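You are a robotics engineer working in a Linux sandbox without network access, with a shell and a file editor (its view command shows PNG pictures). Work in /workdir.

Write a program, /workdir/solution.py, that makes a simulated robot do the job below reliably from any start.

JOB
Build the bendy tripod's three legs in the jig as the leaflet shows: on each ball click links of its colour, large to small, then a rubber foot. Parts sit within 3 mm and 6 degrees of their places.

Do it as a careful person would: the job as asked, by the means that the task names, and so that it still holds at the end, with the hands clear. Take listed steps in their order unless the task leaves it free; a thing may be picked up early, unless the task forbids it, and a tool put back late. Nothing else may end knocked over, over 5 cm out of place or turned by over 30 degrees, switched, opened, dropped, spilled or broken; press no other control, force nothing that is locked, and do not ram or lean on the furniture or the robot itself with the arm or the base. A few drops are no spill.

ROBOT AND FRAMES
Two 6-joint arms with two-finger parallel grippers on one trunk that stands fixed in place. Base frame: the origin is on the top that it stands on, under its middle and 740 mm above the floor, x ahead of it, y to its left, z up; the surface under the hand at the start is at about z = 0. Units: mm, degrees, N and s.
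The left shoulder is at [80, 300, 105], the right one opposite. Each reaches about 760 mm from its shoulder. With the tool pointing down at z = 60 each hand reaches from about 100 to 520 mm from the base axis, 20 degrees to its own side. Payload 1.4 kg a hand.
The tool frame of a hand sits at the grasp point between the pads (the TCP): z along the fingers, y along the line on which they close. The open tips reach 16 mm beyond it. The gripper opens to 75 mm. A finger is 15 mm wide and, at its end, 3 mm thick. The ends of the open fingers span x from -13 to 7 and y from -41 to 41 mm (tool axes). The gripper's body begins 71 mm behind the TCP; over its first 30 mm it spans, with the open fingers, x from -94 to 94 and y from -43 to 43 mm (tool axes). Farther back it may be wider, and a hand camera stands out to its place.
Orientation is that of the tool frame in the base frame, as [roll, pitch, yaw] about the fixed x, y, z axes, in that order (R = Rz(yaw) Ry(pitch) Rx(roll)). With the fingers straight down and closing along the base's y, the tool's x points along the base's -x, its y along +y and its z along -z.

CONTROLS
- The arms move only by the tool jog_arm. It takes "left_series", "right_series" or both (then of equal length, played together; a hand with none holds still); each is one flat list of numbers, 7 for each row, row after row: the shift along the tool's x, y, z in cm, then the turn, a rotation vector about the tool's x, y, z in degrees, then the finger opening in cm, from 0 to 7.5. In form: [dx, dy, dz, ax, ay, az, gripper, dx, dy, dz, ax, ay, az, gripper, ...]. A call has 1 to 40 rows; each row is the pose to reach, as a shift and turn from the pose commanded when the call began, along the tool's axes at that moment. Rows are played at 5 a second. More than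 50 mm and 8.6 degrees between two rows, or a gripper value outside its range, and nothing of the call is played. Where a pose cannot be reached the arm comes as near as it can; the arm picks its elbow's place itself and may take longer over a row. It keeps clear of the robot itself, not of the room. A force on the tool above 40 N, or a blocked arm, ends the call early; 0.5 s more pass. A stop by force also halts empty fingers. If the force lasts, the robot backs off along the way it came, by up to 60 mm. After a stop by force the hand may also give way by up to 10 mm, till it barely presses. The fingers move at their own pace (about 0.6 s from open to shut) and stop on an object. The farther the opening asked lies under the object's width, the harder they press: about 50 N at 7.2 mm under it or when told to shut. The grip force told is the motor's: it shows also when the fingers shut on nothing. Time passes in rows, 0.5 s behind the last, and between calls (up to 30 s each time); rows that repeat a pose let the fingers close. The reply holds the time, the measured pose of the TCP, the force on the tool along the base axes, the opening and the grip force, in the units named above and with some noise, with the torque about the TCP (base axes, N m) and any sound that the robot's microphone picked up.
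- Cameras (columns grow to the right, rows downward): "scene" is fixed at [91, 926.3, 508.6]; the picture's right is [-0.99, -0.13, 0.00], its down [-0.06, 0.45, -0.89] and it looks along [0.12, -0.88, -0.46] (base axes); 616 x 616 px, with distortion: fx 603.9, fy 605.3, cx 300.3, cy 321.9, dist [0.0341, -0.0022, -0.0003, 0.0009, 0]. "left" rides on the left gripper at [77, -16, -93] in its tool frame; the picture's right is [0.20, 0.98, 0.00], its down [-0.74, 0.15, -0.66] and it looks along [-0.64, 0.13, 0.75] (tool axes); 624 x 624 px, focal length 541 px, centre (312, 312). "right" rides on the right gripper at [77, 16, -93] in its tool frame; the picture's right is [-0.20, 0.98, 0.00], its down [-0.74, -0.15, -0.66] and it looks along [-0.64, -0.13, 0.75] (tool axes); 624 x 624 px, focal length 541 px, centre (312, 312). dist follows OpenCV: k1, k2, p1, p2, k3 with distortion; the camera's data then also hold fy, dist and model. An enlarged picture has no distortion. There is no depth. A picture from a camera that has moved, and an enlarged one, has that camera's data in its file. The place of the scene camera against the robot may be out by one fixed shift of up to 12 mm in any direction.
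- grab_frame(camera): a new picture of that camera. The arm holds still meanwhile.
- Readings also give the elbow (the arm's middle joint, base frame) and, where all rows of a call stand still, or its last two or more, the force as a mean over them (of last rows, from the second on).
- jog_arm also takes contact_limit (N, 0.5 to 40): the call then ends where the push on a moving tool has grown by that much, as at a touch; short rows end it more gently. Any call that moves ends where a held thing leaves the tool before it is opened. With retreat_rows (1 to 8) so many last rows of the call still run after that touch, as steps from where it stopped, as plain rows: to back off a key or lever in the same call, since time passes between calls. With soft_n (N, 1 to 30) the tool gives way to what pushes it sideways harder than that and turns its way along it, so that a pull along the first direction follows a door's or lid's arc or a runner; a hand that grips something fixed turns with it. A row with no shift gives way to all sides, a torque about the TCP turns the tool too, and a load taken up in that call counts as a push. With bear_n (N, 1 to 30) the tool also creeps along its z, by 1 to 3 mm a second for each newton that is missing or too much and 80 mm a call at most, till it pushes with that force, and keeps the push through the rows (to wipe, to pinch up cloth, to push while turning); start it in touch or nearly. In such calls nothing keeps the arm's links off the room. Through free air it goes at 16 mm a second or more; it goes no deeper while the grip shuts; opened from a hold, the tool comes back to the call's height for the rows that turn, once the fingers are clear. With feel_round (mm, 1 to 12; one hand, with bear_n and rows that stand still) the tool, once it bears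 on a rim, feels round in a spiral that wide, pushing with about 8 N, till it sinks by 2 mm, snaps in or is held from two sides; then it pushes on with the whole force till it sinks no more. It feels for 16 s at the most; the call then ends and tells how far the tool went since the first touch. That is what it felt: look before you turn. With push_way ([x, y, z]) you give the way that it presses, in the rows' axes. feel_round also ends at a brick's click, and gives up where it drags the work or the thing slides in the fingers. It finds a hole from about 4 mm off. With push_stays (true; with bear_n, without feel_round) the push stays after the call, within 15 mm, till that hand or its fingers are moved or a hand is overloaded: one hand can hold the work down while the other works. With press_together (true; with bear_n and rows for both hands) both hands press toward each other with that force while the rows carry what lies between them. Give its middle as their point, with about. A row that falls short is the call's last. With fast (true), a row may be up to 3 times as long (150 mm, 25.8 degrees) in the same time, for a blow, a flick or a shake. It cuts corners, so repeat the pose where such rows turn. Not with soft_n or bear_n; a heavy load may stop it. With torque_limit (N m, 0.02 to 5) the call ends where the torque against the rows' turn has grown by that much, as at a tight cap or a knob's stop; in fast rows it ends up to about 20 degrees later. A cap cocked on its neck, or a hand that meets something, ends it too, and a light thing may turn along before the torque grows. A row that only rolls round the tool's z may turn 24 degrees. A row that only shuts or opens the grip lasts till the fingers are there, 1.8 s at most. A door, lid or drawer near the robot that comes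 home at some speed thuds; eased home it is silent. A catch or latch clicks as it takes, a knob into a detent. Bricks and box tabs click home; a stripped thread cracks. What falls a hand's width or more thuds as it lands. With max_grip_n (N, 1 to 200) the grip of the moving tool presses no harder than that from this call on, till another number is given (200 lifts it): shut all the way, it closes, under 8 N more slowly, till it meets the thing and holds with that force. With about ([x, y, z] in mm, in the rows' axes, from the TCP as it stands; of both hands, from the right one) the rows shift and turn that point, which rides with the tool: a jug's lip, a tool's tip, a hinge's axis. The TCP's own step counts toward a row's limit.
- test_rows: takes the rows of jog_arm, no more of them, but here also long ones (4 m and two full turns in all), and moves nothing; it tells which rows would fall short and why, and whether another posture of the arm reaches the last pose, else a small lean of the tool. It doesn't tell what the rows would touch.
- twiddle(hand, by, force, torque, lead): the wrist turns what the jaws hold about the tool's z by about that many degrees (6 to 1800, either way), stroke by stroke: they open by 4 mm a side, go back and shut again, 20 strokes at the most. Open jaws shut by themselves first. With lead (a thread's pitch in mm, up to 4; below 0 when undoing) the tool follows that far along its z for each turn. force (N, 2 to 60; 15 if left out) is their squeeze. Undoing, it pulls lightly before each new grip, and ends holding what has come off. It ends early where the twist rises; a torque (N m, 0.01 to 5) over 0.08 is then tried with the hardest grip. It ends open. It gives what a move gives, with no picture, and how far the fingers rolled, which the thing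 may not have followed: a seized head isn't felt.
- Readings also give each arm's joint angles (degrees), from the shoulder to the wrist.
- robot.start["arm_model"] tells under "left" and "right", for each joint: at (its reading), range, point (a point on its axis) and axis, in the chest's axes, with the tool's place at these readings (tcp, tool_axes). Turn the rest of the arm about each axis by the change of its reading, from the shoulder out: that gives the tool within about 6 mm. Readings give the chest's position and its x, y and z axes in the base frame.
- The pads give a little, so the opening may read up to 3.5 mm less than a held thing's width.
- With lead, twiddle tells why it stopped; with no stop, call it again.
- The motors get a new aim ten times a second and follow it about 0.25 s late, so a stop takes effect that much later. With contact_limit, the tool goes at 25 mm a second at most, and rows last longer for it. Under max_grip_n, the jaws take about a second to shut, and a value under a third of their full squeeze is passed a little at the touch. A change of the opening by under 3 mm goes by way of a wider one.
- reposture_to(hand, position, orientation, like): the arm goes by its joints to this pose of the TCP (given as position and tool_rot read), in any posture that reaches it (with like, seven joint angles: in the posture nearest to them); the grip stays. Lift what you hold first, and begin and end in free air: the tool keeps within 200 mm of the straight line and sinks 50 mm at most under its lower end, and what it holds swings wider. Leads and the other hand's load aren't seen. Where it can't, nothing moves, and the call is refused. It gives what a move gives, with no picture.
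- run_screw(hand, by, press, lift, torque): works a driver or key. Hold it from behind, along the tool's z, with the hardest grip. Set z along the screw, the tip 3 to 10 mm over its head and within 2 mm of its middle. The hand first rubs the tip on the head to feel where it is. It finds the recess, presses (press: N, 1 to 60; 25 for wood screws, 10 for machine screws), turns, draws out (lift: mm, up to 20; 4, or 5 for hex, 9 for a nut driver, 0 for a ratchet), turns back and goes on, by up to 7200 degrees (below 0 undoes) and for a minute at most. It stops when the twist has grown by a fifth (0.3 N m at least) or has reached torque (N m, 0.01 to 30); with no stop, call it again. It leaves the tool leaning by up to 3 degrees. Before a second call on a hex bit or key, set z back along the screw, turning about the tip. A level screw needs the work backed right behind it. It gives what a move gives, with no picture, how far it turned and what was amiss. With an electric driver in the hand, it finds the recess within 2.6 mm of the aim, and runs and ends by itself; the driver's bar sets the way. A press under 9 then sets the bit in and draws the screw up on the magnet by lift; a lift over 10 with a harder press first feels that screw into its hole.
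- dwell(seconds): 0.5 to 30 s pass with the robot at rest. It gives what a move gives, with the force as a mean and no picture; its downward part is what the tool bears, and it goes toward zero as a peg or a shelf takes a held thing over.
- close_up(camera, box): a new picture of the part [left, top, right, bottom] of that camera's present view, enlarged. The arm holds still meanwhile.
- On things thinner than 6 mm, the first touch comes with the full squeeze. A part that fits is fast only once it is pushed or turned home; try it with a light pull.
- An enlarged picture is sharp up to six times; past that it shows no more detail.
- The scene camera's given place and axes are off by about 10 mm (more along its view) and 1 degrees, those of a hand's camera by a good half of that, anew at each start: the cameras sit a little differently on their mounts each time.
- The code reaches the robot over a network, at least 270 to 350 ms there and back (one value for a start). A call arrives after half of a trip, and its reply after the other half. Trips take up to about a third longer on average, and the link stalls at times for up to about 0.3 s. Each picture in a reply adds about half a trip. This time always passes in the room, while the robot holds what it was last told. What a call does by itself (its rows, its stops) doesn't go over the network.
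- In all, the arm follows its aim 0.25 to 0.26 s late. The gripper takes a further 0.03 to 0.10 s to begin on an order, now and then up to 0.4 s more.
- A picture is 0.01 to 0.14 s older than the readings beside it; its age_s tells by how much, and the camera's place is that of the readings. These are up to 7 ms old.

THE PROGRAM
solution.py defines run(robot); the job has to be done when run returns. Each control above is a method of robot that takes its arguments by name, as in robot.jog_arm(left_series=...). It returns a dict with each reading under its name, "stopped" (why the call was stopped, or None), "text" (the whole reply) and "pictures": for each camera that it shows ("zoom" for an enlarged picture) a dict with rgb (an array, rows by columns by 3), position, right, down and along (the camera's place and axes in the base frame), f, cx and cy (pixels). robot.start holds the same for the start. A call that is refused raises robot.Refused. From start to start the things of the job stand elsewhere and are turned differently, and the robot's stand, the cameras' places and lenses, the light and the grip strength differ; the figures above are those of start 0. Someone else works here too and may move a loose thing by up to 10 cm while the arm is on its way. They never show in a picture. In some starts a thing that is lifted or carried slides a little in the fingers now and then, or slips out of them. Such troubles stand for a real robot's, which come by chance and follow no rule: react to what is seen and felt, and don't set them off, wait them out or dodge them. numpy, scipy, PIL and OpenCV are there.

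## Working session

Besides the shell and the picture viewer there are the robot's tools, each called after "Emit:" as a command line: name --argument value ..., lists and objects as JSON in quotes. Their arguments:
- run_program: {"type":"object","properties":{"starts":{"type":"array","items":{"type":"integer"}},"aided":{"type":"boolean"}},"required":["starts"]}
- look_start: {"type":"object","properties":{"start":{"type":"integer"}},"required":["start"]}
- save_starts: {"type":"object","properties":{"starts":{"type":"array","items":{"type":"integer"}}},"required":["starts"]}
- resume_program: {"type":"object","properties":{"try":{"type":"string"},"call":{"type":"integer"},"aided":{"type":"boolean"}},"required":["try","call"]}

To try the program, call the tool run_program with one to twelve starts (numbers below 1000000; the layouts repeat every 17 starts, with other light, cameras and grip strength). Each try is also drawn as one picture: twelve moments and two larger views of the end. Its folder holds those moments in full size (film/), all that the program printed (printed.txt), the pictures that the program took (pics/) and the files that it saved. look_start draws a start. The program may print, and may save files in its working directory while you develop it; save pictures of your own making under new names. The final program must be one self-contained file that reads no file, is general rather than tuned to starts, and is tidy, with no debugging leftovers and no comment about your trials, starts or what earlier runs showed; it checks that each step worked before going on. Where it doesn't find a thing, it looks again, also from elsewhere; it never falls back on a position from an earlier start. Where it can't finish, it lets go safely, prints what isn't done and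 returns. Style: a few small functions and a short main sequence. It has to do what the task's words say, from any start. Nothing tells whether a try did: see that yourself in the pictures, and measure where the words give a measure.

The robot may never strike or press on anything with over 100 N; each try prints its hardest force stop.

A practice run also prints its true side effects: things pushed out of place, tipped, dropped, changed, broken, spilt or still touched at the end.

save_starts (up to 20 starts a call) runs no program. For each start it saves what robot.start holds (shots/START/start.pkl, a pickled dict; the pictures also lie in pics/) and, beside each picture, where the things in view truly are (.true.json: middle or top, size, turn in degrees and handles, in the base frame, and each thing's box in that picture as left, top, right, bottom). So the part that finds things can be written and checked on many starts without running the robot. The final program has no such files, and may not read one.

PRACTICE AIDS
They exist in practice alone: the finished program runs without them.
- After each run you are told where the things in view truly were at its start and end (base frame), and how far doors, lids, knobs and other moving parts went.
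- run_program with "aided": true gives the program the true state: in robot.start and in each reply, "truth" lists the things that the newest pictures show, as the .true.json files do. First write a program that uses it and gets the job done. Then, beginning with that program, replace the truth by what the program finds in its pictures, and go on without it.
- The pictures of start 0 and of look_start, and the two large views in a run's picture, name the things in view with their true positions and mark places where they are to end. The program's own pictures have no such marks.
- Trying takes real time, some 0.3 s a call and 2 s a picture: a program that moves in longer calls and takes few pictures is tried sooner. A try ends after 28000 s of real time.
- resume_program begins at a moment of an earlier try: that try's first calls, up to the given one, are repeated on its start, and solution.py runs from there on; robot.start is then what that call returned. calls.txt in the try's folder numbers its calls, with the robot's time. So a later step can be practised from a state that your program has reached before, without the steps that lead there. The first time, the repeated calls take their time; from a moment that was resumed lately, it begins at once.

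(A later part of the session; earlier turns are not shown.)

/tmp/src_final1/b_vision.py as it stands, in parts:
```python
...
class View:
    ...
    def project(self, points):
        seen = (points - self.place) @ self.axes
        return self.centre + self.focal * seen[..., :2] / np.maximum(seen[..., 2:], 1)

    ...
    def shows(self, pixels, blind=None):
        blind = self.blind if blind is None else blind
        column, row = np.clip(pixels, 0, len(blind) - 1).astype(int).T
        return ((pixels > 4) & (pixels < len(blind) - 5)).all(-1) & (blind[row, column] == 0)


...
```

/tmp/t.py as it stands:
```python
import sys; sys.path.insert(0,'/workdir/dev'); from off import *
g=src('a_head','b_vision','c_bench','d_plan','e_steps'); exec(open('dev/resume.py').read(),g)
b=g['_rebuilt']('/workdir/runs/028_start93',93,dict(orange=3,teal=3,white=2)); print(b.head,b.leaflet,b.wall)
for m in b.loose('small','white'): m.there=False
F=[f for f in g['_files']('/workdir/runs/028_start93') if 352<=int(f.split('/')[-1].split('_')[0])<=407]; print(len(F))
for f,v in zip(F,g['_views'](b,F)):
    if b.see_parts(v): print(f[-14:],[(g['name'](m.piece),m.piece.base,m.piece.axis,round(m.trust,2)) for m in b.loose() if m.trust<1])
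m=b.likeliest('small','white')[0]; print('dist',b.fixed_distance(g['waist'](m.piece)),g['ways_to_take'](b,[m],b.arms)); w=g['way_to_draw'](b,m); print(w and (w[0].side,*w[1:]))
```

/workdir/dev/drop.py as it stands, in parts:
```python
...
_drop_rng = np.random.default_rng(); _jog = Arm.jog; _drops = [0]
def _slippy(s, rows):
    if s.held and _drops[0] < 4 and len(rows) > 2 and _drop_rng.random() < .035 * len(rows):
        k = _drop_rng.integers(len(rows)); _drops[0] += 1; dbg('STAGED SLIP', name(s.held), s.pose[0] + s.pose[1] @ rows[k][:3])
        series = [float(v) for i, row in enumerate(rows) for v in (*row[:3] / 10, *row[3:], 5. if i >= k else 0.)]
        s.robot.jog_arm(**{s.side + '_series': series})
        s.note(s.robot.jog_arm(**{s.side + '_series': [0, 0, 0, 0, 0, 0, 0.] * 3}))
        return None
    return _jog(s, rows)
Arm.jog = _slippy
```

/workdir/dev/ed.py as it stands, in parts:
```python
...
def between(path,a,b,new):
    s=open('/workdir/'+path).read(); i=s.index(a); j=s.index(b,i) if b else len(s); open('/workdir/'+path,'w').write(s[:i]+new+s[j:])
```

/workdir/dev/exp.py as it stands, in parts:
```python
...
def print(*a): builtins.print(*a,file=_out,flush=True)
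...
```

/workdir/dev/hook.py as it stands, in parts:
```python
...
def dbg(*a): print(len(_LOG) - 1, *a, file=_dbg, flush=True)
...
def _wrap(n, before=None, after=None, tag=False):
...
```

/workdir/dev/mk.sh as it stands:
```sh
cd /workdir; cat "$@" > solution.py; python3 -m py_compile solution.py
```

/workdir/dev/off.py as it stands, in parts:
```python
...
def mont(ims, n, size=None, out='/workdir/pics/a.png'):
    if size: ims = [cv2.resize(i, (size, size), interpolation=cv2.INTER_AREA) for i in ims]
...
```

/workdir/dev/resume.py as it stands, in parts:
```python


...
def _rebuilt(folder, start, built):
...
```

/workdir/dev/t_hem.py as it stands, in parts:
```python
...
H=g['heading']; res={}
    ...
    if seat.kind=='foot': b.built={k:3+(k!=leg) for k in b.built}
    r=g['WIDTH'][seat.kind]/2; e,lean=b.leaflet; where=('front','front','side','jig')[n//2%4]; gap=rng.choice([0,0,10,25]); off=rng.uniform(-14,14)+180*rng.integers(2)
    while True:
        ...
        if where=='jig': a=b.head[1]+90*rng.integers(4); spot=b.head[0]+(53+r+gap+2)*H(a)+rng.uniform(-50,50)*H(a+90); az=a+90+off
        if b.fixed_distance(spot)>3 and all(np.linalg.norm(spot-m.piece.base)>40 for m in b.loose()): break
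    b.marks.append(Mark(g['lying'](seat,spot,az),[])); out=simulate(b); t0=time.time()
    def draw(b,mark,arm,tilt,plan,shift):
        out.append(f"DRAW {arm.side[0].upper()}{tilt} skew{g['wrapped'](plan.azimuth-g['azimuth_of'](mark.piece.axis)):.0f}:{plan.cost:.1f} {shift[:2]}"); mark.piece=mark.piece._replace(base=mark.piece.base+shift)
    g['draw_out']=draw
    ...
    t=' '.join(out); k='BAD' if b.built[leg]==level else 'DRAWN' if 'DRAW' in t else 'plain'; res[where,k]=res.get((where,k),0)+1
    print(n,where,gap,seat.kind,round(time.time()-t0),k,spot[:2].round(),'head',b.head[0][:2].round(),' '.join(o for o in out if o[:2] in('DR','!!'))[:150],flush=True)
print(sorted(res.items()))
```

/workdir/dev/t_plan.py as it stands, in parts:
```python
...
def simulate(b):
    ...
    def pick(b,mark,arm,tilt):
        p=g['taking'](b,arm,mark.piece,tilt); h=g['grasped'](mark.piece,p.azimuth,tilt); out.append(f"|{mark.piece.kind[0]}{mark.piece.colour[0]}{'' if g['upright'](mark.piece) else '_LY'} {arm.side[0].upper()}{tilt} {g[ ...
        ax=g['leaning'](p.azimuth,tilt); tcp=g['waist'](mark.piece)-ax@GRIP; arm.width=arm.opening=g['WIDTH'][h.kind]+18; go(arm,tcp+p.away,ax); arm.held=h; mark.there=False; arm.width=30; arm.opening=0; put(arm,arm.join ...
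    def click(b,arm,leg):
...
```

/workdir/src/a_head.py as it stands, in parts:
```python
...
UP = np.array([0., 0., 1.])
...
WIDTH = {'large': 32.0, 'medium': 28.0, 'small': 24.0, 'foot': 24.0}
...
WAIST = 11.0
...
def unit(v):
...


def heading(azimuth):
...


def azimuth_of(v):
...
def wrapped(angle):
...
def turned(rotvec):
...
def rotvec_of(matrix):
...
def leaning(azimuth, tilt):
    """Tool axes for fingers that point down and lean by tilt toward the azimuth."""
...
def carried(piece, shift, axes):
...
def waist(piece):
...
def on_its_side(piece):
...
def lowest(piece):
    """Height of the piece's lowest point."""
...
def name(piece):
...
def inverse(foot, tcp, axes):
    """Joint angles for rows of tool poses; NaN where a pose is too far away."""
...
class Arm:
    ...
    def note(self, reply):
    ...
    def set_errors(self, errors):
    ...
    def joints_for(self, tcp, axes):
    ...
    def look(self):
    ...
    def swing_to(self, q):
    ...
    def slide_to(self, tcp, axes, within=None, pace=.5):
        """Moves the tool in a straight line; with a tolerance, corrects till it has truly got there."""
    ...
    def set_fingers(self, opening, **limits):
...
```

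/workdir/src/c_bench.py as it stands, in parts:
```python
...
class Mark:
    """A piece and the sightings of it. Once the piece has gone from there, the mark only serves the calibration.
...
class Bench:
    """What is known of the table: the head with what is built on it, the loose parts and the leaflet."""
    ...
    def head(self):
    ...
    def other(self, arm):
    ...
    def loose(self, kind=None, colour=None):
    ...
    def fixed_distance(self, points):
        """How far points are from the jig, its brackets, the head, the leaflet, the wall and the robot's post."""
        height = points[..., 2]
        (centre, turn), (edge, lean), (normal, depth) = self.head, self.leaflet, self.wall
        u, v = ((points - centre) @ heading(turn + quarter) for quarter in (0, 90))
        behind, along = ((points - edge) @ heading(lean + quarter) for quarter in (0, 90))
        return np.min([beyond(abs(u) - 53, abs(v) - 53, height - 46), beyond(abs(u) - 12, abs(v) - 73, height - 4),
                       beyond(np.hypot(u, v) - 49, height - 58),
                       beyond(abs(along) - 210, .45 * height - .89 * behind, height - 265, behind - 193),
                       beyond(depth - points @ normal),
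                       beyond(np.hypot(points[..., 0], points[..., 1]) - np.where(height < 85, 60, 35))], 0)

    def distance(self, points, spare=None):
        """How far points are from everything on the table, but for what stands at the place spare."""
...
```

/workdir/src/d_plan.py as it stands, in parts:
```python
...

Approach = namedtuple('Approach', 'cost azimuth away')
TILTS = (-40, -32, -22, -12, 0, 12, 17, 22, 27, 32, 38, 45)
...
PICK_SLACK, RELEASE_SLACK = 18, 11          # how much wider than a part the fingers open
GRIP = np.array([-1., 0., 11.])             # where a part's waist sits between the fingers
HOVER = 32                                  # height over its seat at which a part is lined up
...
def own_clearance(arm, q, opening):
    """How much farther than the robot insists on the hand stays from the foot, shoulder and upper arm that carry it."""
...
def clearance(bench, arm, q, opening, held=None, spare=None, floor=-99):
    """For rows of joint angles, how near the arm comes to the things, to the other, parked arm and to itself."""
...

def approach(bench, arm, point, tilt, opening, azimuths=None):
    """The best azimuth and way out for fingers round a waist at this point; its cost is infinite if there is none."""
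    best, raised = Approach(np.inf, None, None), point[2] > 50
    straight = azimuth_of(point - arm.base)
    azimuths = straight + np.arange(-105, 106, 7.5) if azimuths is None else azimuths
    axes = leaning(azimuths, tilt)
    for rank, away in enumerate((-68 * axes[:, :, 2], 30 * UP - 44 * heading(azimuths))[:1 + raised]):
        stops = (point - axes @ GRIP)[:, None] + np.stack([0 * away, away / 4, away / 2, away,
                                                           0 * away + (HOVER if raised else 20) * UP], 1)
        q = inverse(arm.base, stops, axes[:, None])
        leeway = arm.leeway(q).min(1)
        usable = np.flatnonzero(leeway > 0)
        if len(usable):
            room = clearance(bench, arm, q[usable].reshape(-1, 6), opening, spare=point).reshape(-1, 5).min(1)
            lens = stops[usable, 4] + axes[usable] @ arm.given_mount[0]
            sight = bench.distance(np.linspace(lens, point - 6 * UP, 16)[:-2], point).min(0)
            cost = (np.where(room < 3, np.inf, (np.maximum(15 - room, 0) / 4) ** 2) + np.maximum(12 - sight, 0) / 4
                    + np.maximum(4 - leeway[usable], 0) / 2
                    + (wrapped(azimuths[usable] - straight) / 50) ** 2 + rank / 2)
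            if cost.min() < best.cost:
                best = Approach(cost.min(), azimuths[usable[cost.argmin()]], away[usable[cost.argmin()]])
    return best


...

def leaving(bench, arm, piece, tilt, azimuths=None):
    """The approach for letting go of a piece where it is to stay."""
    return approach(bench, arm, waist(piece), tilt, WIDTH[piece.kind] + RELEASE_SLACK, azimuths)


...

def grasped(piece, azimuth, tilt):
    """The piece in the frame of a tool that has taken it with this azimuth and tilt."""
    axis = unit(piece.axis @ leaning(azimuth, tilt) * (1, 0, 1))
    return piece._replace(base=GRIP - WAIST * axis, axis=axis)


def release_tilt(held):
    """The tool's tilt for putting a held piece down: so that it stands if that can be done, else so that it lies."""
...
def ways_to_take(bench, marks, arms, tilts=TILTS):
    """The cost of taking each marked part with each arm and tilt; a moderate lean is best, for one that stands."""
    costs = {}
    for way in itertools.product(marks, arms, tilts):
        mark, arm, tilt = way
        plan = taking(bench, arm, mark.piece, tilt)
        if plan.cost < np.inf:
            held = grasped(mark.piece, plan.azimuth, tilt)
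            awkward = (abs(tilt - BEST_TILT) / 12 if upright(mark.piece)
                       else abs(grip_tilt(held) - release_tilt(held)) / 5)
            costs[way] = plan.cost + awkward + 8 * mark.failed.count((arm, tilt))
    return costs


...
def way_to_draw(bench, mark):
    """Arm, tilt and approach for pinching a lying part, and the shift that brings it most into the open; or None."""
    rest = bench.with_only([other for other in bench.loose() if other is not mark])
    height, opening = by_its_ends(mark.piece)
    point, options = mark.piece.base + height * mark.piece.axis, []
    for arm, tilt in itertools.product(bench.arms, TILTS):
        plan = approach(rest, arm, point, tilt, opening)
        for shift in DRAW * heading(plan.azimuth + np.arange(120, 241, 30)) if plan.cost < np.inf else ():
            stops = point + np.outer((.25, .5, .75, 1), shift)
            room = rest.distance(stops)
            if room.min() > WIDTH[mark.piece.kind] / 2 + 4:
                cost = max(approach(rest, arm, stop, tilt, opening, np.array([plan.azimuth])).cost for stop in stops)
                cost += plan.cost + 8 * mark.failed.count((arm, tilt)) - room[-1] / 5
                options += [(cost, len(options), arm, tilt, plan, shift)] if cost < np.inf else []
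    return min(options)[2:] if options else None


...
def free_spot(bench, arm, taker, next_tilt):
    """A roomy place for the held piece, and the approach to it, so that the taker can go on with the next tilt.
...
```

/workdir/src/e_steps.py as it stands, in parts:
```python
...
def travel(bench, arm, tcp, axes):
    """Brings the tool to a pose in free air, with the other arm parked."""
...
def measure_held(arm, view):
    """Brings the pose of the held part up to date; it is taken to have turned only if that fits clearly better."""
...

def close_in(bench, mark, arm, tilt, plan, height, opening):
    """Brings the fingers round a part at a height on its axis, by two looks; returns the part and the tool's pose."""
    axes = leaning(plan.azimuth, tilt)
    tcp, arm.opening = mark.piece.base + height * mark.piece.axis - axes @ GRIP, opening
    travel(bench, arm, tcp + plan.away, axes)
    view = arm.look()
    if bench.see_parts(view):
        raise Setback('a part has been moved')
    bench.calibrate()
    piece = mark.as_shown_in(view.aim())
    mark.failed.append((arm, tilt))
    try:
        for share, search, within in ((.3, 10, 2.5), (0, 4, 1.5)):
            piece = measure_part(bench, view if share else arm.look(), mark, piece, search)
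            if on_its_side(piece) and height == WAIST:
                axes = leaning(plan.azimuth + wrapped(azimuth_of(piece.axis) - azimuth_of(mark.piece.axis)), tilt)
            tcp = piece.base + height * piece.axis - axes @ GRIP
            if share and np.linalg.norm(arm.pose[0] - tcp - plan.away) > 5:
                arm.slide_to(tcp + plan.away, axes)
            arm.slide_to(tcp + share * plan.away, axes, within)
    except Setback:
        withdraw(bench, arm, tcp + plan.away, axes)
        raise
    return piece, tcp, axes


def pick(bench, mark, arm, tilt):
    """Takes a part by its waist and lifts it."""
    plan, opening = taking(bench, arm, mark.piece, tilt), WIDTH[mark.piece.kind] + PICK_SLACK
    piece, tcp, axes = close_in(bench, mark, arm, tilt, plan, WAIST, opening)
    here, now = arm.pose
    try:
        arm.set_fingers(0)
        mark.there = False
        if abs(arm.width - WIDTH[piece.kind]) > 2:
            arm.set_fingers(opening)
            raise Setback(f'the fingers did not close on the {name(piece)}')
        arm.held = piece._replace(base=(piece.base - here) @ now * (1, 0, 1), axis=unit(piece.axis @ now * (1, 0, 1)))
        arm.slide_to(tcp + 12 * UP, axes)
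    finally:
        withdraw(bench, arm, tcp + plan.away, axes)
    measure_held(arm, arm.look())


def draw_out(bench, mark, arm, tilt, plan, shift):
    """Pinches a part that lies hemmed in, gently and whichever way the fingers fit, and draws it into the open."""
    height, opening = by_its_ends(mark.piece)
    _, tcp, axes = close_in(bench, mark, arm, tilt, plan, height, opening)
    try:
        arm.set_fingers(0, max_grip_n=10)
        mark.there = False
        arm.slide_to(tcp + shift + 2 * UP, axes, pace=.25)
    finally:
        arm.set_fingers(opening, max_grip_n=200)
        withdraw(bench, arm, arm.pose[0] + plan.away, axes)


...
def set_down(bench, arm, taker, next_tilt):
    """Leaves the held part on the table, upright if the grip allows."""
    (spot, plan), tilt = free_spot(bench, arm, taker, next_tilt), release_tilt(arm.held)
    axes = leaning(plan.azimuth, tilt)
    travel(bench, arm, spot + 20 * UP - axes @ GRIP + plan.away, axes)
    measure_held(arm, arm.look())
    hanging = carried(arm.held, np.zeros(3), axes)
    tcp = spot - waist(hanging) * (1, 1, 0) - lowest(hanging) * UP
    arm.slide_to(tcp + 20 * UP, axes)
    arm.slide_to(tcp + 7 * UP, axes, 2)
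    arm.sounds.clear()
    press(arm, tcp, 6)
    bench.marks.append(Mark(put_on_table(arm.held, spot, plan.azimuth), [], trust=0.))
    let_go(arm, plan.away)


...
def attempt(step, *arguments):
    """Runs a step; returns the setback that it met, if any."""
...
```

```bash
cd /workdir && export OMP_NUM_THREADS=1 && cat > /tmp/e.py <<'E'
import sys; sys.path.insert(0,'/workdir/dev'); from ed import sub, between
between('src/d_plan.py','def approach(','def leaving(','''def around(point, axes):
    """The TCP for fingers round a point; a little higher if one finger hangs lower than the other."""
    return point - axes @ GRIP + 12 * abs(axes[..., 2, 1, None]) * UP


def approach(bench, arm, point, tilt, opening, azimuths=None, aside=(0, 0, 0)):
    """The best azimuth and way out for fingers round a waist at this point; its cost is infinite if there is none.

    aside is a further turn of the tool, as a rotation vector.
    """
    best, raised = Approach(np.inf, tilt, None, None, None), point[2] > 50
    straight = azimuth_of(point - arm.base)
    azimuths = straight + np.arange(-105, 106, 7.5) if azimuths is None else azimuths
    axes = turned(aside) @ leaning(azimuths, tilt)
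    for rank, away in enumerate((-68 * axes[:, :, 2], 30 * UP - 44 * heading(azimuths))[:1 + raised]):
        stops = around(point, axes)[:, None] + np.stack([0 * away, away / 4, away / 2, away,
                                                         0 * away + (HOVER if raised else 20) * UP], 1)
        q = inverse(arm.base, stops, axes[:, None])
        leeway = arm.leeway(q).min(1)
        usable = np.flatnonzero(leeway > 0)
        if len(usable):
            room = clearance(bench, arm, q[usable].reshape(-1, 6), opening, spare=point).reshape(-1, 5).min(1)
            lens = stops[usable, 4] + axes[usable] @ arm.given_mount[0]
            sight = bench.distance(np.linspace(lens, point - 6 * UP, 16)[:-2], point).min(0)
            cost = (np.where(room < 3, np.inf, (np.maximum(15 - room, 0) / 4) ** 2) + np.maximum(12 - sight, 0) / 4
                    + np.maximum(4 - leeway[usable], 0) / 2
                    + (wrapped(azimuths[usable] - straight) / 50) ** 2 + rank / 2)
            if cost.min() < best.cost:
                i = usable[cost.argmin()]
                best = Approach(cost.min(), tilt, azimuths[i], axes[i], away[i])
    return best


def taking(bench, arm, piece, tilt):
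    """The approach for taking a part. One on its side is taken along its axis; if need be askew or leaning aside."""
    opening = WIDTH[piece.kind] + PICK_SLACK
    if not on_its_side(piece):
        return approach(bench, arm, waist(piece), tilt, opening)
    plans = []
    for skews, aside, extra in (([0], 0, 0), ([-18, 18], 0, 4), ([-18, 0, 18], -14, 12), ([-18, 0, 18], 14, 12)):
        azimuths = azimuth_of(piece.axis) + np.add.outer((0, 180), skews).ravel()
        plan = approach(bench, arm, waist(piece), tilt, opening, azimuths, aside * piece.axis)
        plans.append(plan._replace(cost=plan.cost + extra))
    return min(plans, key=lambda plan: plan.cost)


''')
sub('src/d_plan.py',"'cost azimuth away'","'cost tilt azimuth axes away'",
'''def grasped(piece, azimuth, tilt):
    """The piece in the frame of a tool that has taken it with this azimuth and tilt."""
    axis = unit(piece.axis @ leaning(azimuth, tilt) * (1, 0, 1))
''','''def grasped(piece, axes):
    """The piece in the frame of a tool that has taken it with these axes."""
    axis = unit(piece.axis @ axes * (1, 0, 1))
''','grasped(mark.piece, plan.azimuth, tilt)','grasped(mark.piece, plan.axes)',
'''"""Arm, tilt and approach for pinching''','''"""Arm and approach for pinching''',
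'''(cost, len(options), arm, tilt, plan, shift)''','''(cost, len(options), arm, plan, shift)''')
sub('src/e_steps.py',
'def close_in(bench, mark, arm, tilt, plan, height, opening):','def close_in(bench, mark, arm, plan, height, opening):',
'''    axes = leaning(plan.azimuth, tilt)
    tcp, arm.opening = mark.piece.base + height * mark.piece.axis - axes @ GRIP, opening
''','''    axes, arm.opening = plan.axes, opening
    tcp = around(mark.piece.base + height * mark.piece.axis, axes)
''',
'mark.failed.append((arm, tilt))','mark.failed.append((arm, plan.tilt))',
'''                axes = leaning(plan.azimuth + wrapped(azimuth_of(piece.axis) - azimuth_of(mark.piece.axis)), tilt)
            tcp = piece.base + height * piece.axis - axes @ GRIP
''','''                axes = turned((azimuth_of(piece.axis) - azimuth_of(mark.piece.axis)) * UP) @ plan.axes
            tcp = around(piece.base + height * piece.axis, axes)
''',
'close_in(bench, mark, arm, tilt, plan, WAIST, opening)','close_in(bench, mark, arm, plan, WAIST, opening)',
'def draw_out(bench, mark, arm, tilt, plan, shift):','def draw_out(bench, mark, arm, plan, shift):',
'close_in(bench, mark, arm, tilt, plan, height, opening)','close_in(bench, mark, arm, plan, height, opening)',
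'''    (spot, plan), tilt = free_spot(bench, arm, taker, next_tilt), release_tilt(arm.held)
    axes = leaning(plan.azimuth, tilt)
    travel(bench, arm, spot + 20 * UP - axes @ GRIP + plan.away, axes)
    measure_held(arm, arm.look())
    hanging = carried(arm.held, np.zeros(3), axes)
    tcp = spot - waist(hanging) * (1, 1, 0) - lowest(hanging) * UP
    arm.slide_to(tcp + 20 * UP, axes)
    arm.slide_to(tcp + 7 * UP, axes, 2)
''','''    spot, plan = free_spot(bench, arm, taker, next_tilt)
    travel(bench, arm, around(spot + 20 * UP, plan.axes) + plan.away, plan.axes)
    measure_held(arm, arm.look())
    hanging = carried(arm.held, np.zeros(3), plan.axes)
    tcp = spot - waist(hanging) * (1, 1, 0) - lowest(hanging) * UP
    arm.slide_to(tcp + 20 * UP, plan.axes)
    arm.slide_to(tcp + 7 * UP, plan.axes, 2)
''')
sub('dev/t_plan.py',"g['grasped'](mark.piece,p.azimuth,tilt)","g['grasped'](mark.piece,p.axes)","ax=g['leaning'](p.azimuth,tilt); tcp=g['waist'](mark.piece)-ax@GRIP;","ax=p.axes; out.append('ASIDE' if abs(ax[2,1])>.1 else ''); tcp=g['around'](g['waist'](mark.piece),ax);")
sub('dev/t_hem.py','def draw(b,mark,arm,tilt,plan,shift):','def draw(b,mark,arm,plan,shift):','{tilt} skew','{plan.tilt} skew',"('DR','!!')","('DR','!!','AS')")
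sub('dev/drop.py','def _slippy(s, rows):','def _slippy(s, rows, **k_):','return _jog(s, rows)','return _jog(s, rows, **k_)')
open('/workdir/dev/hook.py','a').write('''_wrap('draw_out', before=lambda b, mark, arm, plan, shift: dbg('DRAW', name(mark.piece), mark.piece.base, mark.piece.axis, arm.side, plan.tilt, plan.azimuth, plan.cost, shift), after=lambda r, b, mark, *a: dbg('  drawn', [(m.piece.base, m.piece.axis, round(m.trust, 2)) for m in b.loose(*mark.piece[:2])]))
_wrap('close_in', after=lambda r, b, mark, arm, plan, *a: dbg('  closed in', 'aside', round(float(np.degrees(plan.axes[2, 1])), 1), 'skew', round(float(wrapped(plan.azimuth - azimuth_of(mark.piece.axis)))), 'cost', round(float(plan.cost), 1)))
''')
E
python3 /tmp/e.py && sed -i "s/print('dist',b.fixed_distance(g\['waist'\](m.piece)),g\['ways_to_take'\](b,\[m\],b.arms));/print({(k[1].side,k[2]):round(v,1) for k,v in g['ways_to_take'](b,[m],b.arms).items()});/" /tmp/t.py && python3 /tmp/t.py
cat > dev/r93.py <<'E'
_CASES = {93: ('028_start93', dict(orange=3, teal=3, white=2), ('small', 'white'))}
def run(robot):
    folder, built, lost = _CASES[_CASE]
    bench = _rebuilt('/workdir/runs/' + folder, _CASE, built)
    for arm in bench.arms: arm.robot = robot; arm.note(robot.start); arm.sounds.clear()
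    for m in bench.loose(*lost): m.there = False
    attempt(build, bench)
    for arm in bench.arms: attempt(park, bench, arm)
    print(bench.built)
_CASE = 93
E
sh dev/mk.sh src/[a-z]_*.py dev/resume.py dev/r93.py dev/hook.py
```

```text
(array([275.3, -20.3,   0. ]), np.float64(-0.3878805201619306)) (array([464., -12.,   0.]), np.float64(6.0)) (array([1., 0., 0.]), np.float64(704.0))
26
/364_right.png [('small white link', array([ 612., -239.,   16.]), array([-1. ,  0. , -0.2]), np.float64(0.69))]
{('right', 32): np.float64(38.5), ('right', 38): np.float64(36.9), ('right', 45): np.float64(21.6)}
None
```

Emit:
resume_program --try "028_start93" --call 310

```text
start 93: the program ran to its end; ended at 929 s after 212 calls; force stops 0; side effects: none; picture: runs/031_start93/film.png
truly, at the start (base frame, mm): large orange link middle [320.0, 159.0, 27.0], turned -6.0 degrees; medium orange link middle [312.0, -171.0, 25.0], turned -37.0 degrees; small orange link middle [373.0, 296.0, 22.0], turned -34.0 degrees; rubber foot middle [303.0, -245.0, 15.0], turned -143.0 degrees; large teal link middle [208.0, -286.0, 27.0], turned -89.0 degrees; small teal link middle [372.0, -263.0, 22.0], turned -142.0 degrees; rubber foot middle [514.0, 267.0, 15.0], turned -85.0 degrees; large white link middle [292.0, 229.0, 27.0], turned 25.0 degrees; medium white link middle [190.0, 45.0, 25.0], turned 74.0 degrees; small white link middle [407.0, -75.0, 22.0], turned -158.0 degrees; rubber foot middle [33.0, 77.0, 15.0], turned 69.0 degrees; bendy tripod head middle [279.0, -20.0, 46.0], turned -90.0 degrees; leaflet middle [564.0, -1.0, 133.0], turned -83.0 degrees
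truly, at the end (base frame, mm): medium orange link middle [310.0, -19.0, 135.0], turned -17.0 degrees; small orange link middle [310.0, -19.0, 170.0], turned -86.0 degrees; large teal link middle [264.0, 7.0, 97.0], turned -74.0 degrees; medium teal link middle [264.0, 7.0, 136.0], turned -144.0 degrees; small teal link middle [264.0, 8.0, 172.0], turned -101.0 degrees; rubber foot middle [310.0, -19.0, 197.0], turned -141.0 degrees; large white link middle [264.0, -46.0, 95.0], turned 7.0 degrees; medium white link middle [263.0, -47.0, 135.0], turned 41.0 degrees; small white link middle [263.0, -47.0, 170.0], turned 64.0 degrees; rubber foot middle [264.0, 8.0, 199.0], turned 147.0 degrees; bendy tripod head middle [280.0, -20.0, 46.0], turned -90.0 degrees
Setback: the rubber foot slipped out.
Setback: the rubber foot is out of reach.
{'orange': 4, 'teal': 4, 'white': 3}
```

```bash
cd /workdir && cut -c1-210 runs/031_start93/dbg.txt | sed 's/array//g; s/np.float64//g' | grep -v 'press from\|  measure' | tail -62
```

```text
0 SEARCH ('small', 'white')
1    !! None ['heard: thud']
57   found [(([ 401.3, -466.1,   16. ]), ([-0.8, -0.6, -0.2]), (0.7))] others []
57 PICK small white link [ 401.3 -466.1   16. ] [-0.8 -0.6 -0.2] right 45 clock 640.3
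62   closed in aside 0.0 skew -180 cost 1.9
66   held [-10.7  -0.2  16. ] tilt -59.5 side -0.3 0.89/1.00 w 23.6 world [ 364.9 -494.4   71.5] [-45.3 -32.1] None
66 DOWN (([ 284., -436.,    0.]), Approach(cost=(7.099263543644792), tilt=(-40.0), azimuth=(60.120113079635495), axes=([[-0.4, -0.9, -0.3],
       [-0.7,  0.5, -0.6],
       [ 0.6,  0. , -0.8]]), away=([21.8, 37.9, 52.1]))) tilt -59.49166199916408 -40.0
69   held [-10.8  -0.3  16.2] tilt -59.9 side -0.3 0.95/1.00 w 23.6 world [ 308.1 -394.    63.3] [-10.6 -17. ] None
78   press False end [-0.4  0.1 -1. ] z [-2.7 -5.1 -8.2 -8.7 -8.5 -8.3] fz [1 0 0 2 4 3 1]
80 PICK small white link [ 284. -436.    0.]  right 27 clock 691.6
87   closed in aside 0.0 skew -30 cost 0.0
91   held [ 3.2 -0.7 19.3] tilt 26.7 side 0.6 0.96/1.00 w 24.0 world [ 263.4 -412.5   65.6] [-0.   0.8] None
91 CLICK white
93   held [ 3.5 -0.7 19.2] tilt 26.8 side 0.7 0.98/1.00 w 24.0 world [258.4 -48.8 180.1] [-0.2  0.5] None
93   legs 0.58/0.18 0.89/0.26 0.99/0.38 0.22/0.11 0.96/0.17 0.78/0.54 0.92/0.67 0.87/0.66 0.00/0.00 0.92/0.09 0.74/1.00 [305.5 -16.4   0.7] [ 1.3 -0.6] []
93   below 0.90/1.00 off [-4.5 -2.2 29.6] [1.4 1.5 0.2]
96   held [ 3.5 -0.7 19.2] tilt 26.9 side 0.6 0.96/1.00 w 24.0 world [261.8 -45.5 173. ] [ 1.4 -0.9] None
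96   legs 0.78/0.18 0.91/0.26 0.92/0.35 0.44/0.08 0.86/0.18 0.74/0.56 0.90/0.67 0.89/0.62 0.00/0.00 0.91/0.09 0.74/1.00 [305.8 -16.9   0.5] [ 1.3 -0.6] []
96   below 0.90/1.00 off [-0.7  1.3 22.8] [ 0.1 -0.2 -0.1]
105    !! None ['heard: snap, snap']
106   press True end [-0.9 -1.2 -3. ] z [ -1.7  -5.   -8.  -11.2 -11.5 -12.2 -13.  -15.5 -15. ] fz [ 1  0  2  0  1  2  2  2  5 -1]
109   legs 0.72/0.24 0.83/0.29 0.84/0.33 0.97/0.80 0.62/0.51 0.91/0.64 0.86/0.66 0.62/0.63 0.00/0.00 0.64/0.21 0.50/0.65 0.54/1.00 [307.1 -14.1   1.4] [ 0.2 -1.6] []
109 PICK rubber foot [509.4 266.9   0. ]  left 32 clock 735.6
116   closed in aside 0.0 skew 3 cost 0.0
120   held [ 6.4  0.5 20. ] tilt 32.1 side -0.6 0.86/1.00 w 23.7 world [478.  266.9  63.9] [-0.3 -0.9] None
120 CLICK orange
123   held [ 6.5  0.4 19.9] tilt 32.1 side -0.6 0.95/1.00 w 23.7 world [305.9 -18.9 217.8] [-0.1  0.1] None
123   legs 0.00/0.00 0.00/0.00 0.00/0.00 0.97/0.76 0.00/0.00 0.00/0.00 0.00/0.00 0.00/0.00 0.00/0.00 0.00/0.00 0.00/0.00 1.00/0.49 [309.7 -20.6   2.6] [-0.   0.3] []
123   below 0.95/0.76 off [-3.9  0.7 32.6] [-0.1  0.3 -0. ]
127   held [ 6.5  0.4 19.8] tilt 32.1 side -0.5 0.95/1.00 w 23.7 world [309.3 -20.3 205.3] [0.5 0.2] None
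127   legs 0.00/0.00 0.00/0.00 1.00/0.06 0.95/1.00 0.00/0.00 0.00/0.00 0.00/0.00 0.67/0.04 0.00/0.00 0.00/0.00 0.00/0.00 1.00/0.61 [312.2 -20.4   2.3] [-0.3  0.6] []
127   below 0.95/1.00 off [-1.7 -1.8 20.5] [-0.2 -0.8  0.1]
136    !! None ['heard: snap, snap']
137   press True end [-0.4  1.3 -1.9] z [ -2.1  -5.   -8.  -10.9 -11.5 -12.2 -12.5 -14.2 -13.8] fz [ 3  1  0 -2  2  2  1  3  5  0]
140   legs 0.00/0.00 0.00/0.00 1.00/0.09 0.94/0.64 0.93/1.00 0.00/0.00 0.00/0.00 0.00/0.00 0.39/0.11 0.00/0.00 0.00/0.00 0.00/0.00 0.98/0.64 [311.2 -20.9   2.4] [-0.5  1.3] []
140 PICK rubber foot [ 300.5 -244.5    0. ]  right 27 clock 783.5
146   closed in aside 0.0 skew 13 cost 0.0
150   held [ 1.7 -0.2 21.2] tilt 27.0 side -0.7 0.97/1.00 w 23.9 world [ 272.1 -253.    65.4] [ 0.2 -0.7] None
150 CLICK teal
152    !! stopped in row 2 (right hand): the held thing left the tool; the commanded pose is now the measured one ['heard: thud']
154   SETBACK in click_on the rubber foot slipped out 
154 SEARCH ('foot', 'black')
183   found [(([31.6, 77.1,  0. ]), ([0., 0., 1.]), 1.0), (([ 31.4, -68.4,   0. ]), ([0., 0., 1.]), (0.86))] others []
183 PICK rubber foot [31.6 77.1  0. ]  left 45 clock 862.4
189   closed in aside 0.0 skew -136 cost 2.6
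193   held [ 6.3  0.2 18.9] tilt 44.6 side 0.4 0.90/1.00 w 23.9 world [ 65.3 110.5  56.5] [ 0.7 -0. ] None
193 CLICK teal
196   held [ 6.2 -0.  19. ] tilt 44.2 side 1.3 0.94/1.00 w 23.9 world [261.9   6.7 213.6] [0.9 0.5] None
196   legs 0.00/0.00 0.00/0.00 0.76/0.16 0.76/0.48 0.81/0.72 0.00/0.00 0.00/0.00 0.00/0.00 0.40/0.62 0.00/0.00 0.00/0.00 0.65/0.11 0.99/1.00 [307.6 -18.1   1. ] [0.2 1. ] []
196   below 0.54/0.63 off [-0.7 -4.3 30. ] [-0.4 -0.7 -0.2]
198   held [ 6.   0.1 19.2] tilt 43.8 side 1.0 0.93/1.00 w 23.9 world [263.2  10.6 205.1] [0.1 1.1] None
198   legs 0.00/0.00 0.00/0.00 0.96/0.23 0.83/0.47 0.67/0.55 0.00/0.00 0.00/0.00 0.00/0.00 0.49/0.75 0.00/0.00 0.00/0.00 0.79/0.24 0.99/1.00 [308.4 -18.    1.1] [-0.1  0.9] []
198   below 0.57/0.76 off [ 0.8 -0.7 21.5] [ 0.2 -0.3 -0.4]
207    !! None ['heard: snap']
208   press True end [-0.3  1.4  1. ] z [ -1.9  -4.9  -7.9 -10.  -10.4 -10.7 -11.2 -13.  -11.7] fz [ 0  2  1  1  0  2  2  2  3 -1]
211   legs 0.00/0.00 0.00/0.00 0.71/0.27 0.84/0.39 0.73/0.71 0.00/0.00 0.00/0.00 0.34/0.01 0.62/0.71 0.79/1.00 0.00/0.00 0.00/0.00 0.60/0.33 0.99/1.00 [303.9 -12.2   1.6] [ 1.1 -1. ] []
212 mem 242 cpu 122 clock 929.3
```

View /workdir/runs/031_start93/film.png

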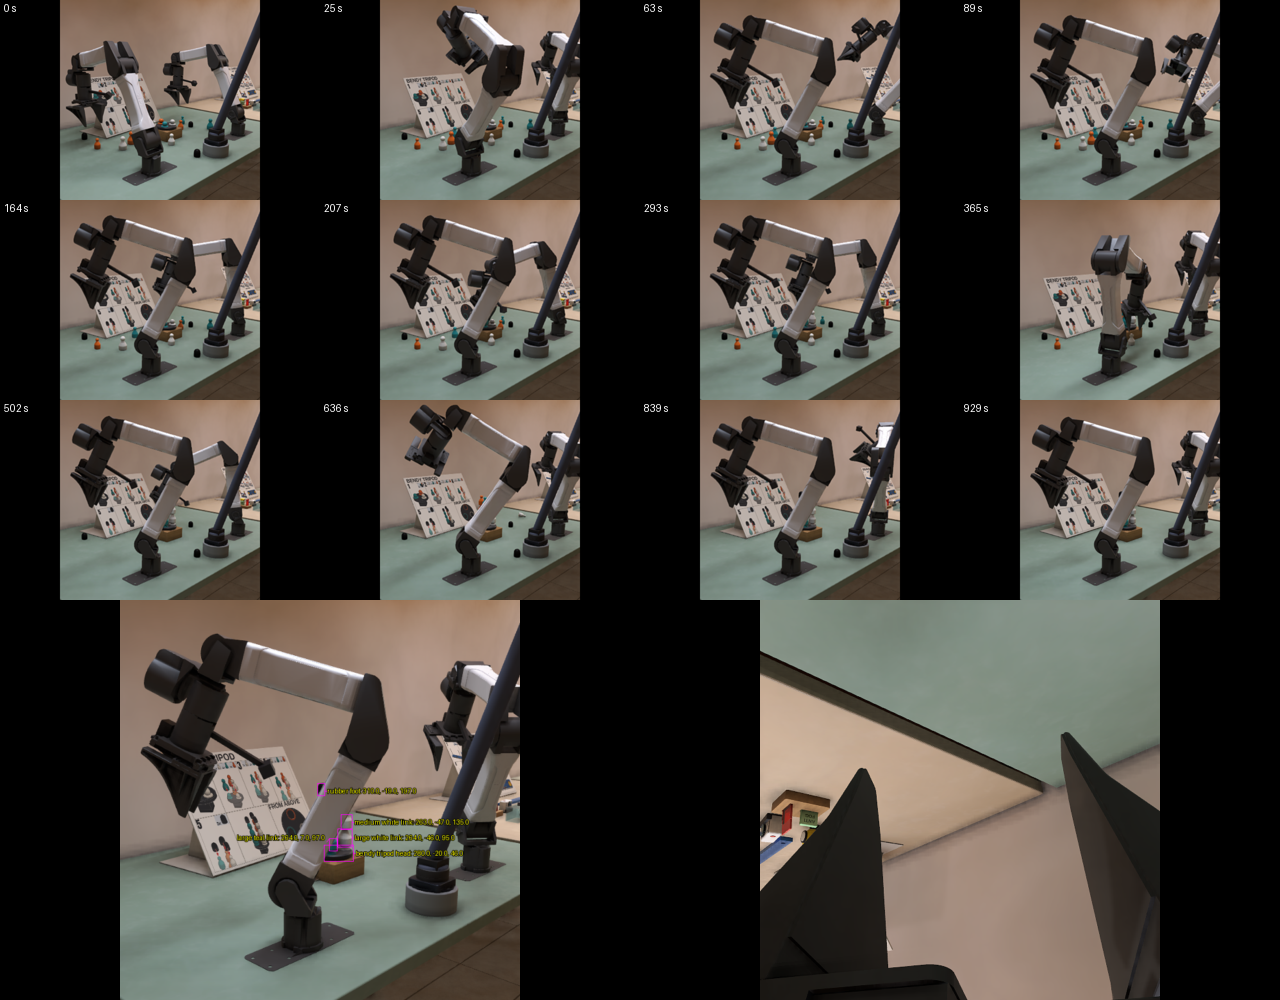

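```bash
cd /workdir && cat > dev/p_post.py <<'E'


def run(robot):
    bench = Bench(robot); arm = bench.arms[1]; out = open('probe.txt', 'w')
    for a in bench.arms:
        a.slide_to(a.foot + 180 * heading(a.q[0]) + 225 * UP, leaning(a.q[0], 22), pace=1); a.swing_to(a.parked)
    arm.set_errors(np.zeros(19))
    ax = leaning(110, 30); arm.swing_to(arm.joints_for(np.array([150., -110, 190]), leaning(70, 25)))
    arm.opening = 42; arm.set_fingers(42); arm.look()
    def test(poses, opening):
        tcp, now = arm.read_pose
        series = [float(v) for p, a in poses for v in (*((p - tcp) @ now / 10), *rotvec_of(now.T @ a), opening / 10)]
        return robot.test_rows(right_series=series)['text']
    for where, az, tilt, opening in ((-65, 136, 45, 42), (-65, 136, 45, 24), (-65, 125, 38, 42), (-45, 135, 38, 42), (-45, 135, 38, 24), (-45, 135, 45, 42), (-20, 150, 45, 42), (-20, 130, 45, 42), (-65, 115, 27, 42), (-65, 115, 32, 42)):
        axes = leaning(az, tilt); R = np.arange(100, 39, -4.)
        P = [around(r * heading(where) + 12 * UP, axes) for r in R]
        text = test([(P[0] + 120 * UP + (30, 0, 0), axes), (P[0] + 50 * UP, axes)] + [(p, axes) for p in P], opening)
        own = own_clearance(arm, inverse(arm.base, np.array(P), np.array([axes] * len(P))), opening).min(1)
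        print(where, az, tilt, opening, 'own', own[[0, 6, 12]].round(), text[:700].replace('\n', ' | '), file=out, flush=True)
E
sh dev/mk.sh src/[a-z]_*.py dev/p_post.py; grep -n -i 'post\|pole' dev/t_probe*.py dev/e*.py | head -5
```

```text
dev/t_probe4.py:4:b=world(1); a=b.arms[0]; a.set_errors(np.zeros(19)); D={'own':[],'post':[]}; C=collections.Counter()
dev/t_probe6.py:15:P,A,q,J=prep('post'); H=P[:,None]+S[:,:3]@A.transpose(0,2,1); Lk=g['link_spheres'](q,J); H=np.hstack([H,Lk]); R=np.r_[S[:,3],[42]*Lk.shape[1]]
dev/t_probe6.py:21:for i in np.argsort(-abs(m))[:10]: print(m[i].round(),P[i],np.round(D['post'][i][2:]),q[i])
dev/e7.py:24:            kind = 'post'; a = rng.uniform(-30, 100); end = 20 * heading(a) + z * UP; way = heading(a); axes = leaning(-85 + sw, tilt)
```

Emit:
run_program --starts '[10]' --aided true

```text
start 10: the program ran to its end; ended at 19 s after 17 calls; force stops 0; side effects: none; picture: runs/032_start10/film.png
truly, at the start (base frame, mm): large orange link middle [408.0, 359.0, 27.0], turned -98.0 degrees; medium orange link middle [237.0, -412.0, 25.0], turned -112.0 degrees; rubber foot middle [353.0, -147.0, 15.0], turned 124.0 degrees; large teal link middle [365.0, -334.0, 27.0], turned 133.0 degrees; medium teal link middle [213.0, 103.0, 25.0], turned 57.0 degrees; small teal link middle [313.0, -219.0, 22.0], turned 14.0 degrees; rubber foot middle [403.0, -98.0, 15.0], turned 24.0 degrees; large white link middle [212.0, 257.0, 27.0], turned 85.0 degrees; medium white link middle [186.0, -395.0, 25.0], turned -8.0 degrees; small white link middle [246.0, 170.0, 22.0], turned -169.0 degrees; rubber foot middle [347.0, 190.0, 15.0], turned -54.0 degrees; leaflet middle [586.0, 113.0, 133.0], turned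 -90.0 degrees; bendy tripod head middle [279.0, -20.0, 46.0], turned -90.0 degrees
truly, at the end (base frame, mm): large orange link middle [408.0, 359.0, 27.0], turned -98.0 degrees; medium orange link middle [237.0, -412.0, 25.0], turned -112.0 degrees; small orange link middle [251.0, -166.0, 22.0], turned -144.0 degrees; rubber foot middle [353.0, -147.0, 15.0], turned 124.0 degrees; large teal link middle [365.0, -334.0, 27.0], turned 133.0 degrees; medium teal link middle [213.0, 103.0, 25.0], turned 57.0 degrees; small teal link middle [313.0, -219.0, 22.0], turned 14.0 degrees; rubber foot middle [403.0, -98.0, 15.0], turned 24.0 degrees; large white link middle [212.0, 257.0, 27.0], turned 85.0 degrees; medium white link middle [186.0, -395.0, 25.0], turned -8.0 degrees; small white link middle [246.0, 170.0, 22.0], turned -169.0 degrees; rubber foot middle [347.0, 190.0, 15.0], turned -54.0 degrees; bendy tripod head middle [279.0, -20.0, 46.0], turned -90.0 degrees
```

```bash
cd /workdir && cp /tmp/final1.py solution.py; d=$(ls -d runs/*_start10 | tail -1); cut -c1-420 $d/probe.txt; ls $d/pics
```

```text
-65 136 45 42 own [15. 12. 15.] right hand would fall short: row 13, 14, 15, 16, 17, 18 (row 13: the arm would meet the robot's body; short by 4.0 mm and 0.0 degrees; no clear posture reaches the last pose from here)
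-65 136 45 24 own [16. 12. 15.] right hand would fall short: row 13, 14, 15, 16, 17, 18 (row 13: the arm would meet the robot's body; short by 4.0 mm and 0.0 degrees; no clear posture reaches the last pose from here)
-65 125 38 42 own [ 1. -5.  0.] right hand would fall short: row 3, 4, 5, 6, 7, 8, 9, 10, 11, 12, 13, 14, 15, 16, 17, 18 (row 3: the arm would meet the robot's body; short by 17.0 mm and 0.0 degrees; no clear posture reaches the last pose from here)
-45 135 38 42 own [36. 39. 36.] right hand would fall short: row 15, 16, 17, 18 (row 15: the arm would meet the robot's body; short by 7.0 mm and 0.0 degrees; no clear posture reaches the last pose from here)
-45 135 38 24 own [42. 39. 36.] right hand would fall short: row 15, 16, 17, 18 (row 15: the arm would meet the robot's body; short by 7.0 mm and 0.0 degrees; no clear posture reaches the last pose from here)
-45 135 45 42 own [29. 35. 30.] right hand would fall short: row 15, 16, 17, 18 (row 15: the arm would meet the robot's body; short by 4.0 mm and 0.0 degrees; no clear posture reaches the last pose from here)
-20 150 45 42 own [74. 74. 78.] right hand would fall short: row 14, 15, 16, 17, 18 (row 14: the arm would meet the robot's body; short by 4.0 mm and 0.0 degrees; no clear posture reaches the last pose from here)
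-20 130 45 42 own [64. 51. 40.] right hand would fall short: row 12, 13, 14, 15, 16, 17, 18 (row 12: the arm would meet the robot's body; short by 4.0 mm and 0.0 degrees; no clear posture reaches the last pose from here)
-65 115 27 42 own [ 6.  6. 15.] right hand would fall short: row 13, 14, 15, 16, 17, 18 (row 13: the arm would meet the robot's body; short by 5.0 mm and 0.0 degrees; no clear posture reaches the last pose from here)
-65 115 32 42 own [-3. -5.  2.] right hand would fall short: row 2, 3, 4, 5, 6, 7, 8, 9, 10, 11, 12, 13, 14, 15, 16, 17, 18 (row 2: the arm would meet the robot's body; short by 3.0 mm and 0.0 degrees; no clear posture reaches the last pose from here)
000_left.json
000_left.png
000_right.json
000_right.png
000_scene.json
000_scene.png
009_right.json
009_right.png
```

```bash
cd /workdir && export OMP_NUM_THREADS=1 && cat dev/t_probe6.py | cut -c1-260 | sed -n 14,21p; cat > /tmp/t3.py <<'E'
import sys; sys.path.insert(0,'/workdir/dev'); from off import *
g=src('a_head','b_vision','c_bench','d_plan','e_steps'); exec(open('dev/resume.py').read(),g)
b=g['_rebuilt']('/workdir/runs/028_start93',93,dict(orange=0,teal=0,white=0)); F=g['_files']('/workdir/runs/028_start93')[:26]; ims=[]
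for v in g['_views'](b,F):
    c=v.project(np.array([0,0,20.]))
    if v.shows(c[None])[0] and 85<c.min() and c.max()<540:
        im=cv2.resize(((v.photo.rgb[...,::-1]/255)**.7*255).astype(np.uint8),None,fx=3,fy=3,interpolation=cv2.INTER_CUBIC)
        for r,h,col in ((45,0,(0,255,0)),(45,40,(0,0,255)),(60,0,(255,0,0))):
            for p in v.project(r*g['heading'](np.arange(0,360,6.))+h*g['UP']): cv2.circle(im,tuple((3*p+1).astype(int)),1,col,-1)
        x,y=(3*c).astype(int); ims.append(im[y-250:y+250,x-250:x+250])
print(len(ims)); mont(ims[:2],2)
E
python3 /tmp/t3.py
```

```text
print(r.x,np.percentile(o.min(1),[0,1,5,50,95,99,100]),np.bincount(o.argmin(1)))
P,A,q,J=prep('post'); H=P[:,None]+S[:,:3]@A.transpose(0,2,1); Lk=g['link_spheres'](q,J); H=np.hstack([H,Lk]); R=np.r_[S[:,3],[42]*Lk.shape[1]]
rho=np.hypot(H[...,0],H[...,1])
def f(x): return np.stack([g['beyond'](rho-x[0],H[...,2]-x[1])-R-10,seg(H,np.array([x[2],0,80]),np.array([x[3],x[4],400]))-x[5]-R],-1)
r=least_squares(lambda x:f(x).min((1,2)),[45,70,0,-100,0,30],loss='soft_l1',f_scale=2); o=f(r.x)
print(r.x,np.percentile(o.min((1,2)),[0,1,5,50,95,99,100]),np.bincount(o.min(1).argmin(1)))
m=o.min((1,2))
for i in np.argsort(-abs(m))[:10]: print(m[i].round(),P[i],np.round(D['post'][i][2:]),q[i])
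4
```

View /workdir/pics/a.png

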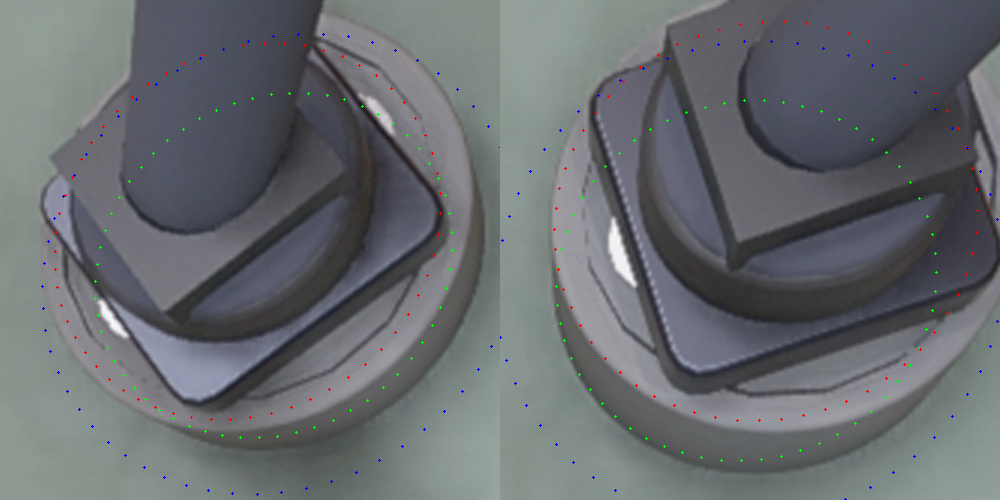

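```bash
cd /workdir && export OMP_NUM_THREADS=1 && python3 - <<'E'
import sys; sys.path.insert(0,'/workdir/dev'); from ed import sub
sub('src/c_bench.py','np.where(height < 85, 60, 35)','np.where(height < 85, 51, 35)')
sub('dev/t_hem.py',"where=('front','front','side','jig')[n//2%4];","where=sys.argv[4:][n//2%len(sys.argv[4:])];",
"        if b.fixed_distance(spot)>3 and","        if where in('post','standing'): a=rng.uniform(-90,90); spot=(49+r+gap+1)*H(a); az=a+90+off*(1 if gap==0 else 4)\n        if b.fixed_distance(spot)>3 and",
"b.marks.append(Mark(g['lying'](seat,spot,az),[]))","b.marks.append(Mark(g['resting'](seat,spot,UP) if where=='standing' else g['lying'](seat,spot,az),[]))",
",'head',b.head[0][:2].round()","")
E
(timeout 560 python3 dev/t_hem.py 100 144 2 post standing > /tmp/h0.txt 2>&1 &); timeout 560 python3 dev/t_hem.py 101 144 2 post standing > /tmp/h1.txt 2>&1; sleep 20; cat /tmp/h0.txt /tmp/h1.txt | sort -k2,2 -k3,3n | cut -c1-120
```

```text
[(('post', 'BAD'), 1), (('post', 'DRAWN'), 5), (('post', 'plain'), 4), (('standing', 'BAD'), 3), (('standing', 'plain'),
[(('post', 'BAD'), 3), (('post', 'DRAWN'), 3), (('post', 'plain'), 4), (('standing', 'plain'), 10)]
100 post 0 foot 9 BAD [  8. -61.] !!s out of reach
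104 post 0 small 9 BAD [ 24. -57.] !!s out of reach
109 post 0 small 26 DRAWN [ 54. -31.] DRAW R45 skew-102:2.3 [ 53.  -37.6]
117 post 0 large 32 DRAWN [ 60. -28.] DRAW R45 skew89:2.6 [52.3 38.6]
120 post 0 medium 30 DRAWN [57. 30.] DRAW L45 skew113:1.4 [47.3 44.6]
121 post 0 medium 30 DRAWN [62. 16.] DRAW L38 skew96:4.3 [33. 56.]
129 post 0 small 10 BAD [21. 59.] !!s out of reach
132 post 0 foot 9 BAD [22. 58.] !!s out of reach
133 post 0 small 25 DRAWN [60. 15.] DRAW L38 skew-92:6.9 [ 39.9 -51.3]
137 post 0 medium 30 DRAWN [59. 25.] DRAW L45 skew106:1.6 [52.3 38.6]
101 post 10 medium 43 plain [71. 21.] ASIDE
128 post 10 small 30 DRAWN [ 69. -21.] DRAW R38 skew97:2.3 [63.5 14.1]
136 post 10 foot 11 plain [ 66. -28.] 
140 post 10 small 28 DRAWN [ 46. -55.] DRAW R38 skew74:0.8 [ 47.7 -44.2]
105 post 25 medium 22 plain [ 84. -28.] ASIDE
108 post 25 large 26 plain [ 81. -41.] 
112 post 25 large 27 plain [  5. -91.] ASIDE
113 post 25 medium 19 plain [84. 30.] 
124 post 25 foot 40 plain [62. 61.] 
141 post 25 medium 21 plain [ 48. -75.] 
103 standing 0 small 6 BAD [26. 56.] !!s out of reach
106 standing 0 small 6 plain [62. -7.] 
115 standing 0 small 6 BAD [33. 52.] !!s out of reach
122 standing 0 foot 9 plain [ 38. -49.] 
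126 standing 0 medium 15 plain [ 4. 64.] 
130 standing 0 small 10 plain [ 59. -18.] 
131 standing 0 medium 7 BAD [ 29. -57.] !!s out of reach
134 standing 0 foot 8 plain [40. 48.] 
110 standing 10 small 10 plain [72.  1.] 
111 standing 10 medium 11 plain [65. 35.] 
118 standing 10 medium 7 plain [ 46. -58.] 
119 standing 10 medium 10 plain [ 32. -67.] 
123 standing 10 large 10 plain [ 42. -64.] 
127 standing 10 small 16 plain [20. 69.] 
138 standing 10 small 15 plain [14. 71.] 
142 standing 10 large 14 plain [ 9. 75.] 
143 standing 10 foot 5 plain [64. 34.] 
107 standing 25 large 9 plain [67. 61.] 
114 standing 25 large 8 plain [73. 54.] 
135 standing 25 medium 7 plain [ 4. 89.] 
139 standing 25 medium 7 plain [ 21. -87.] 
```

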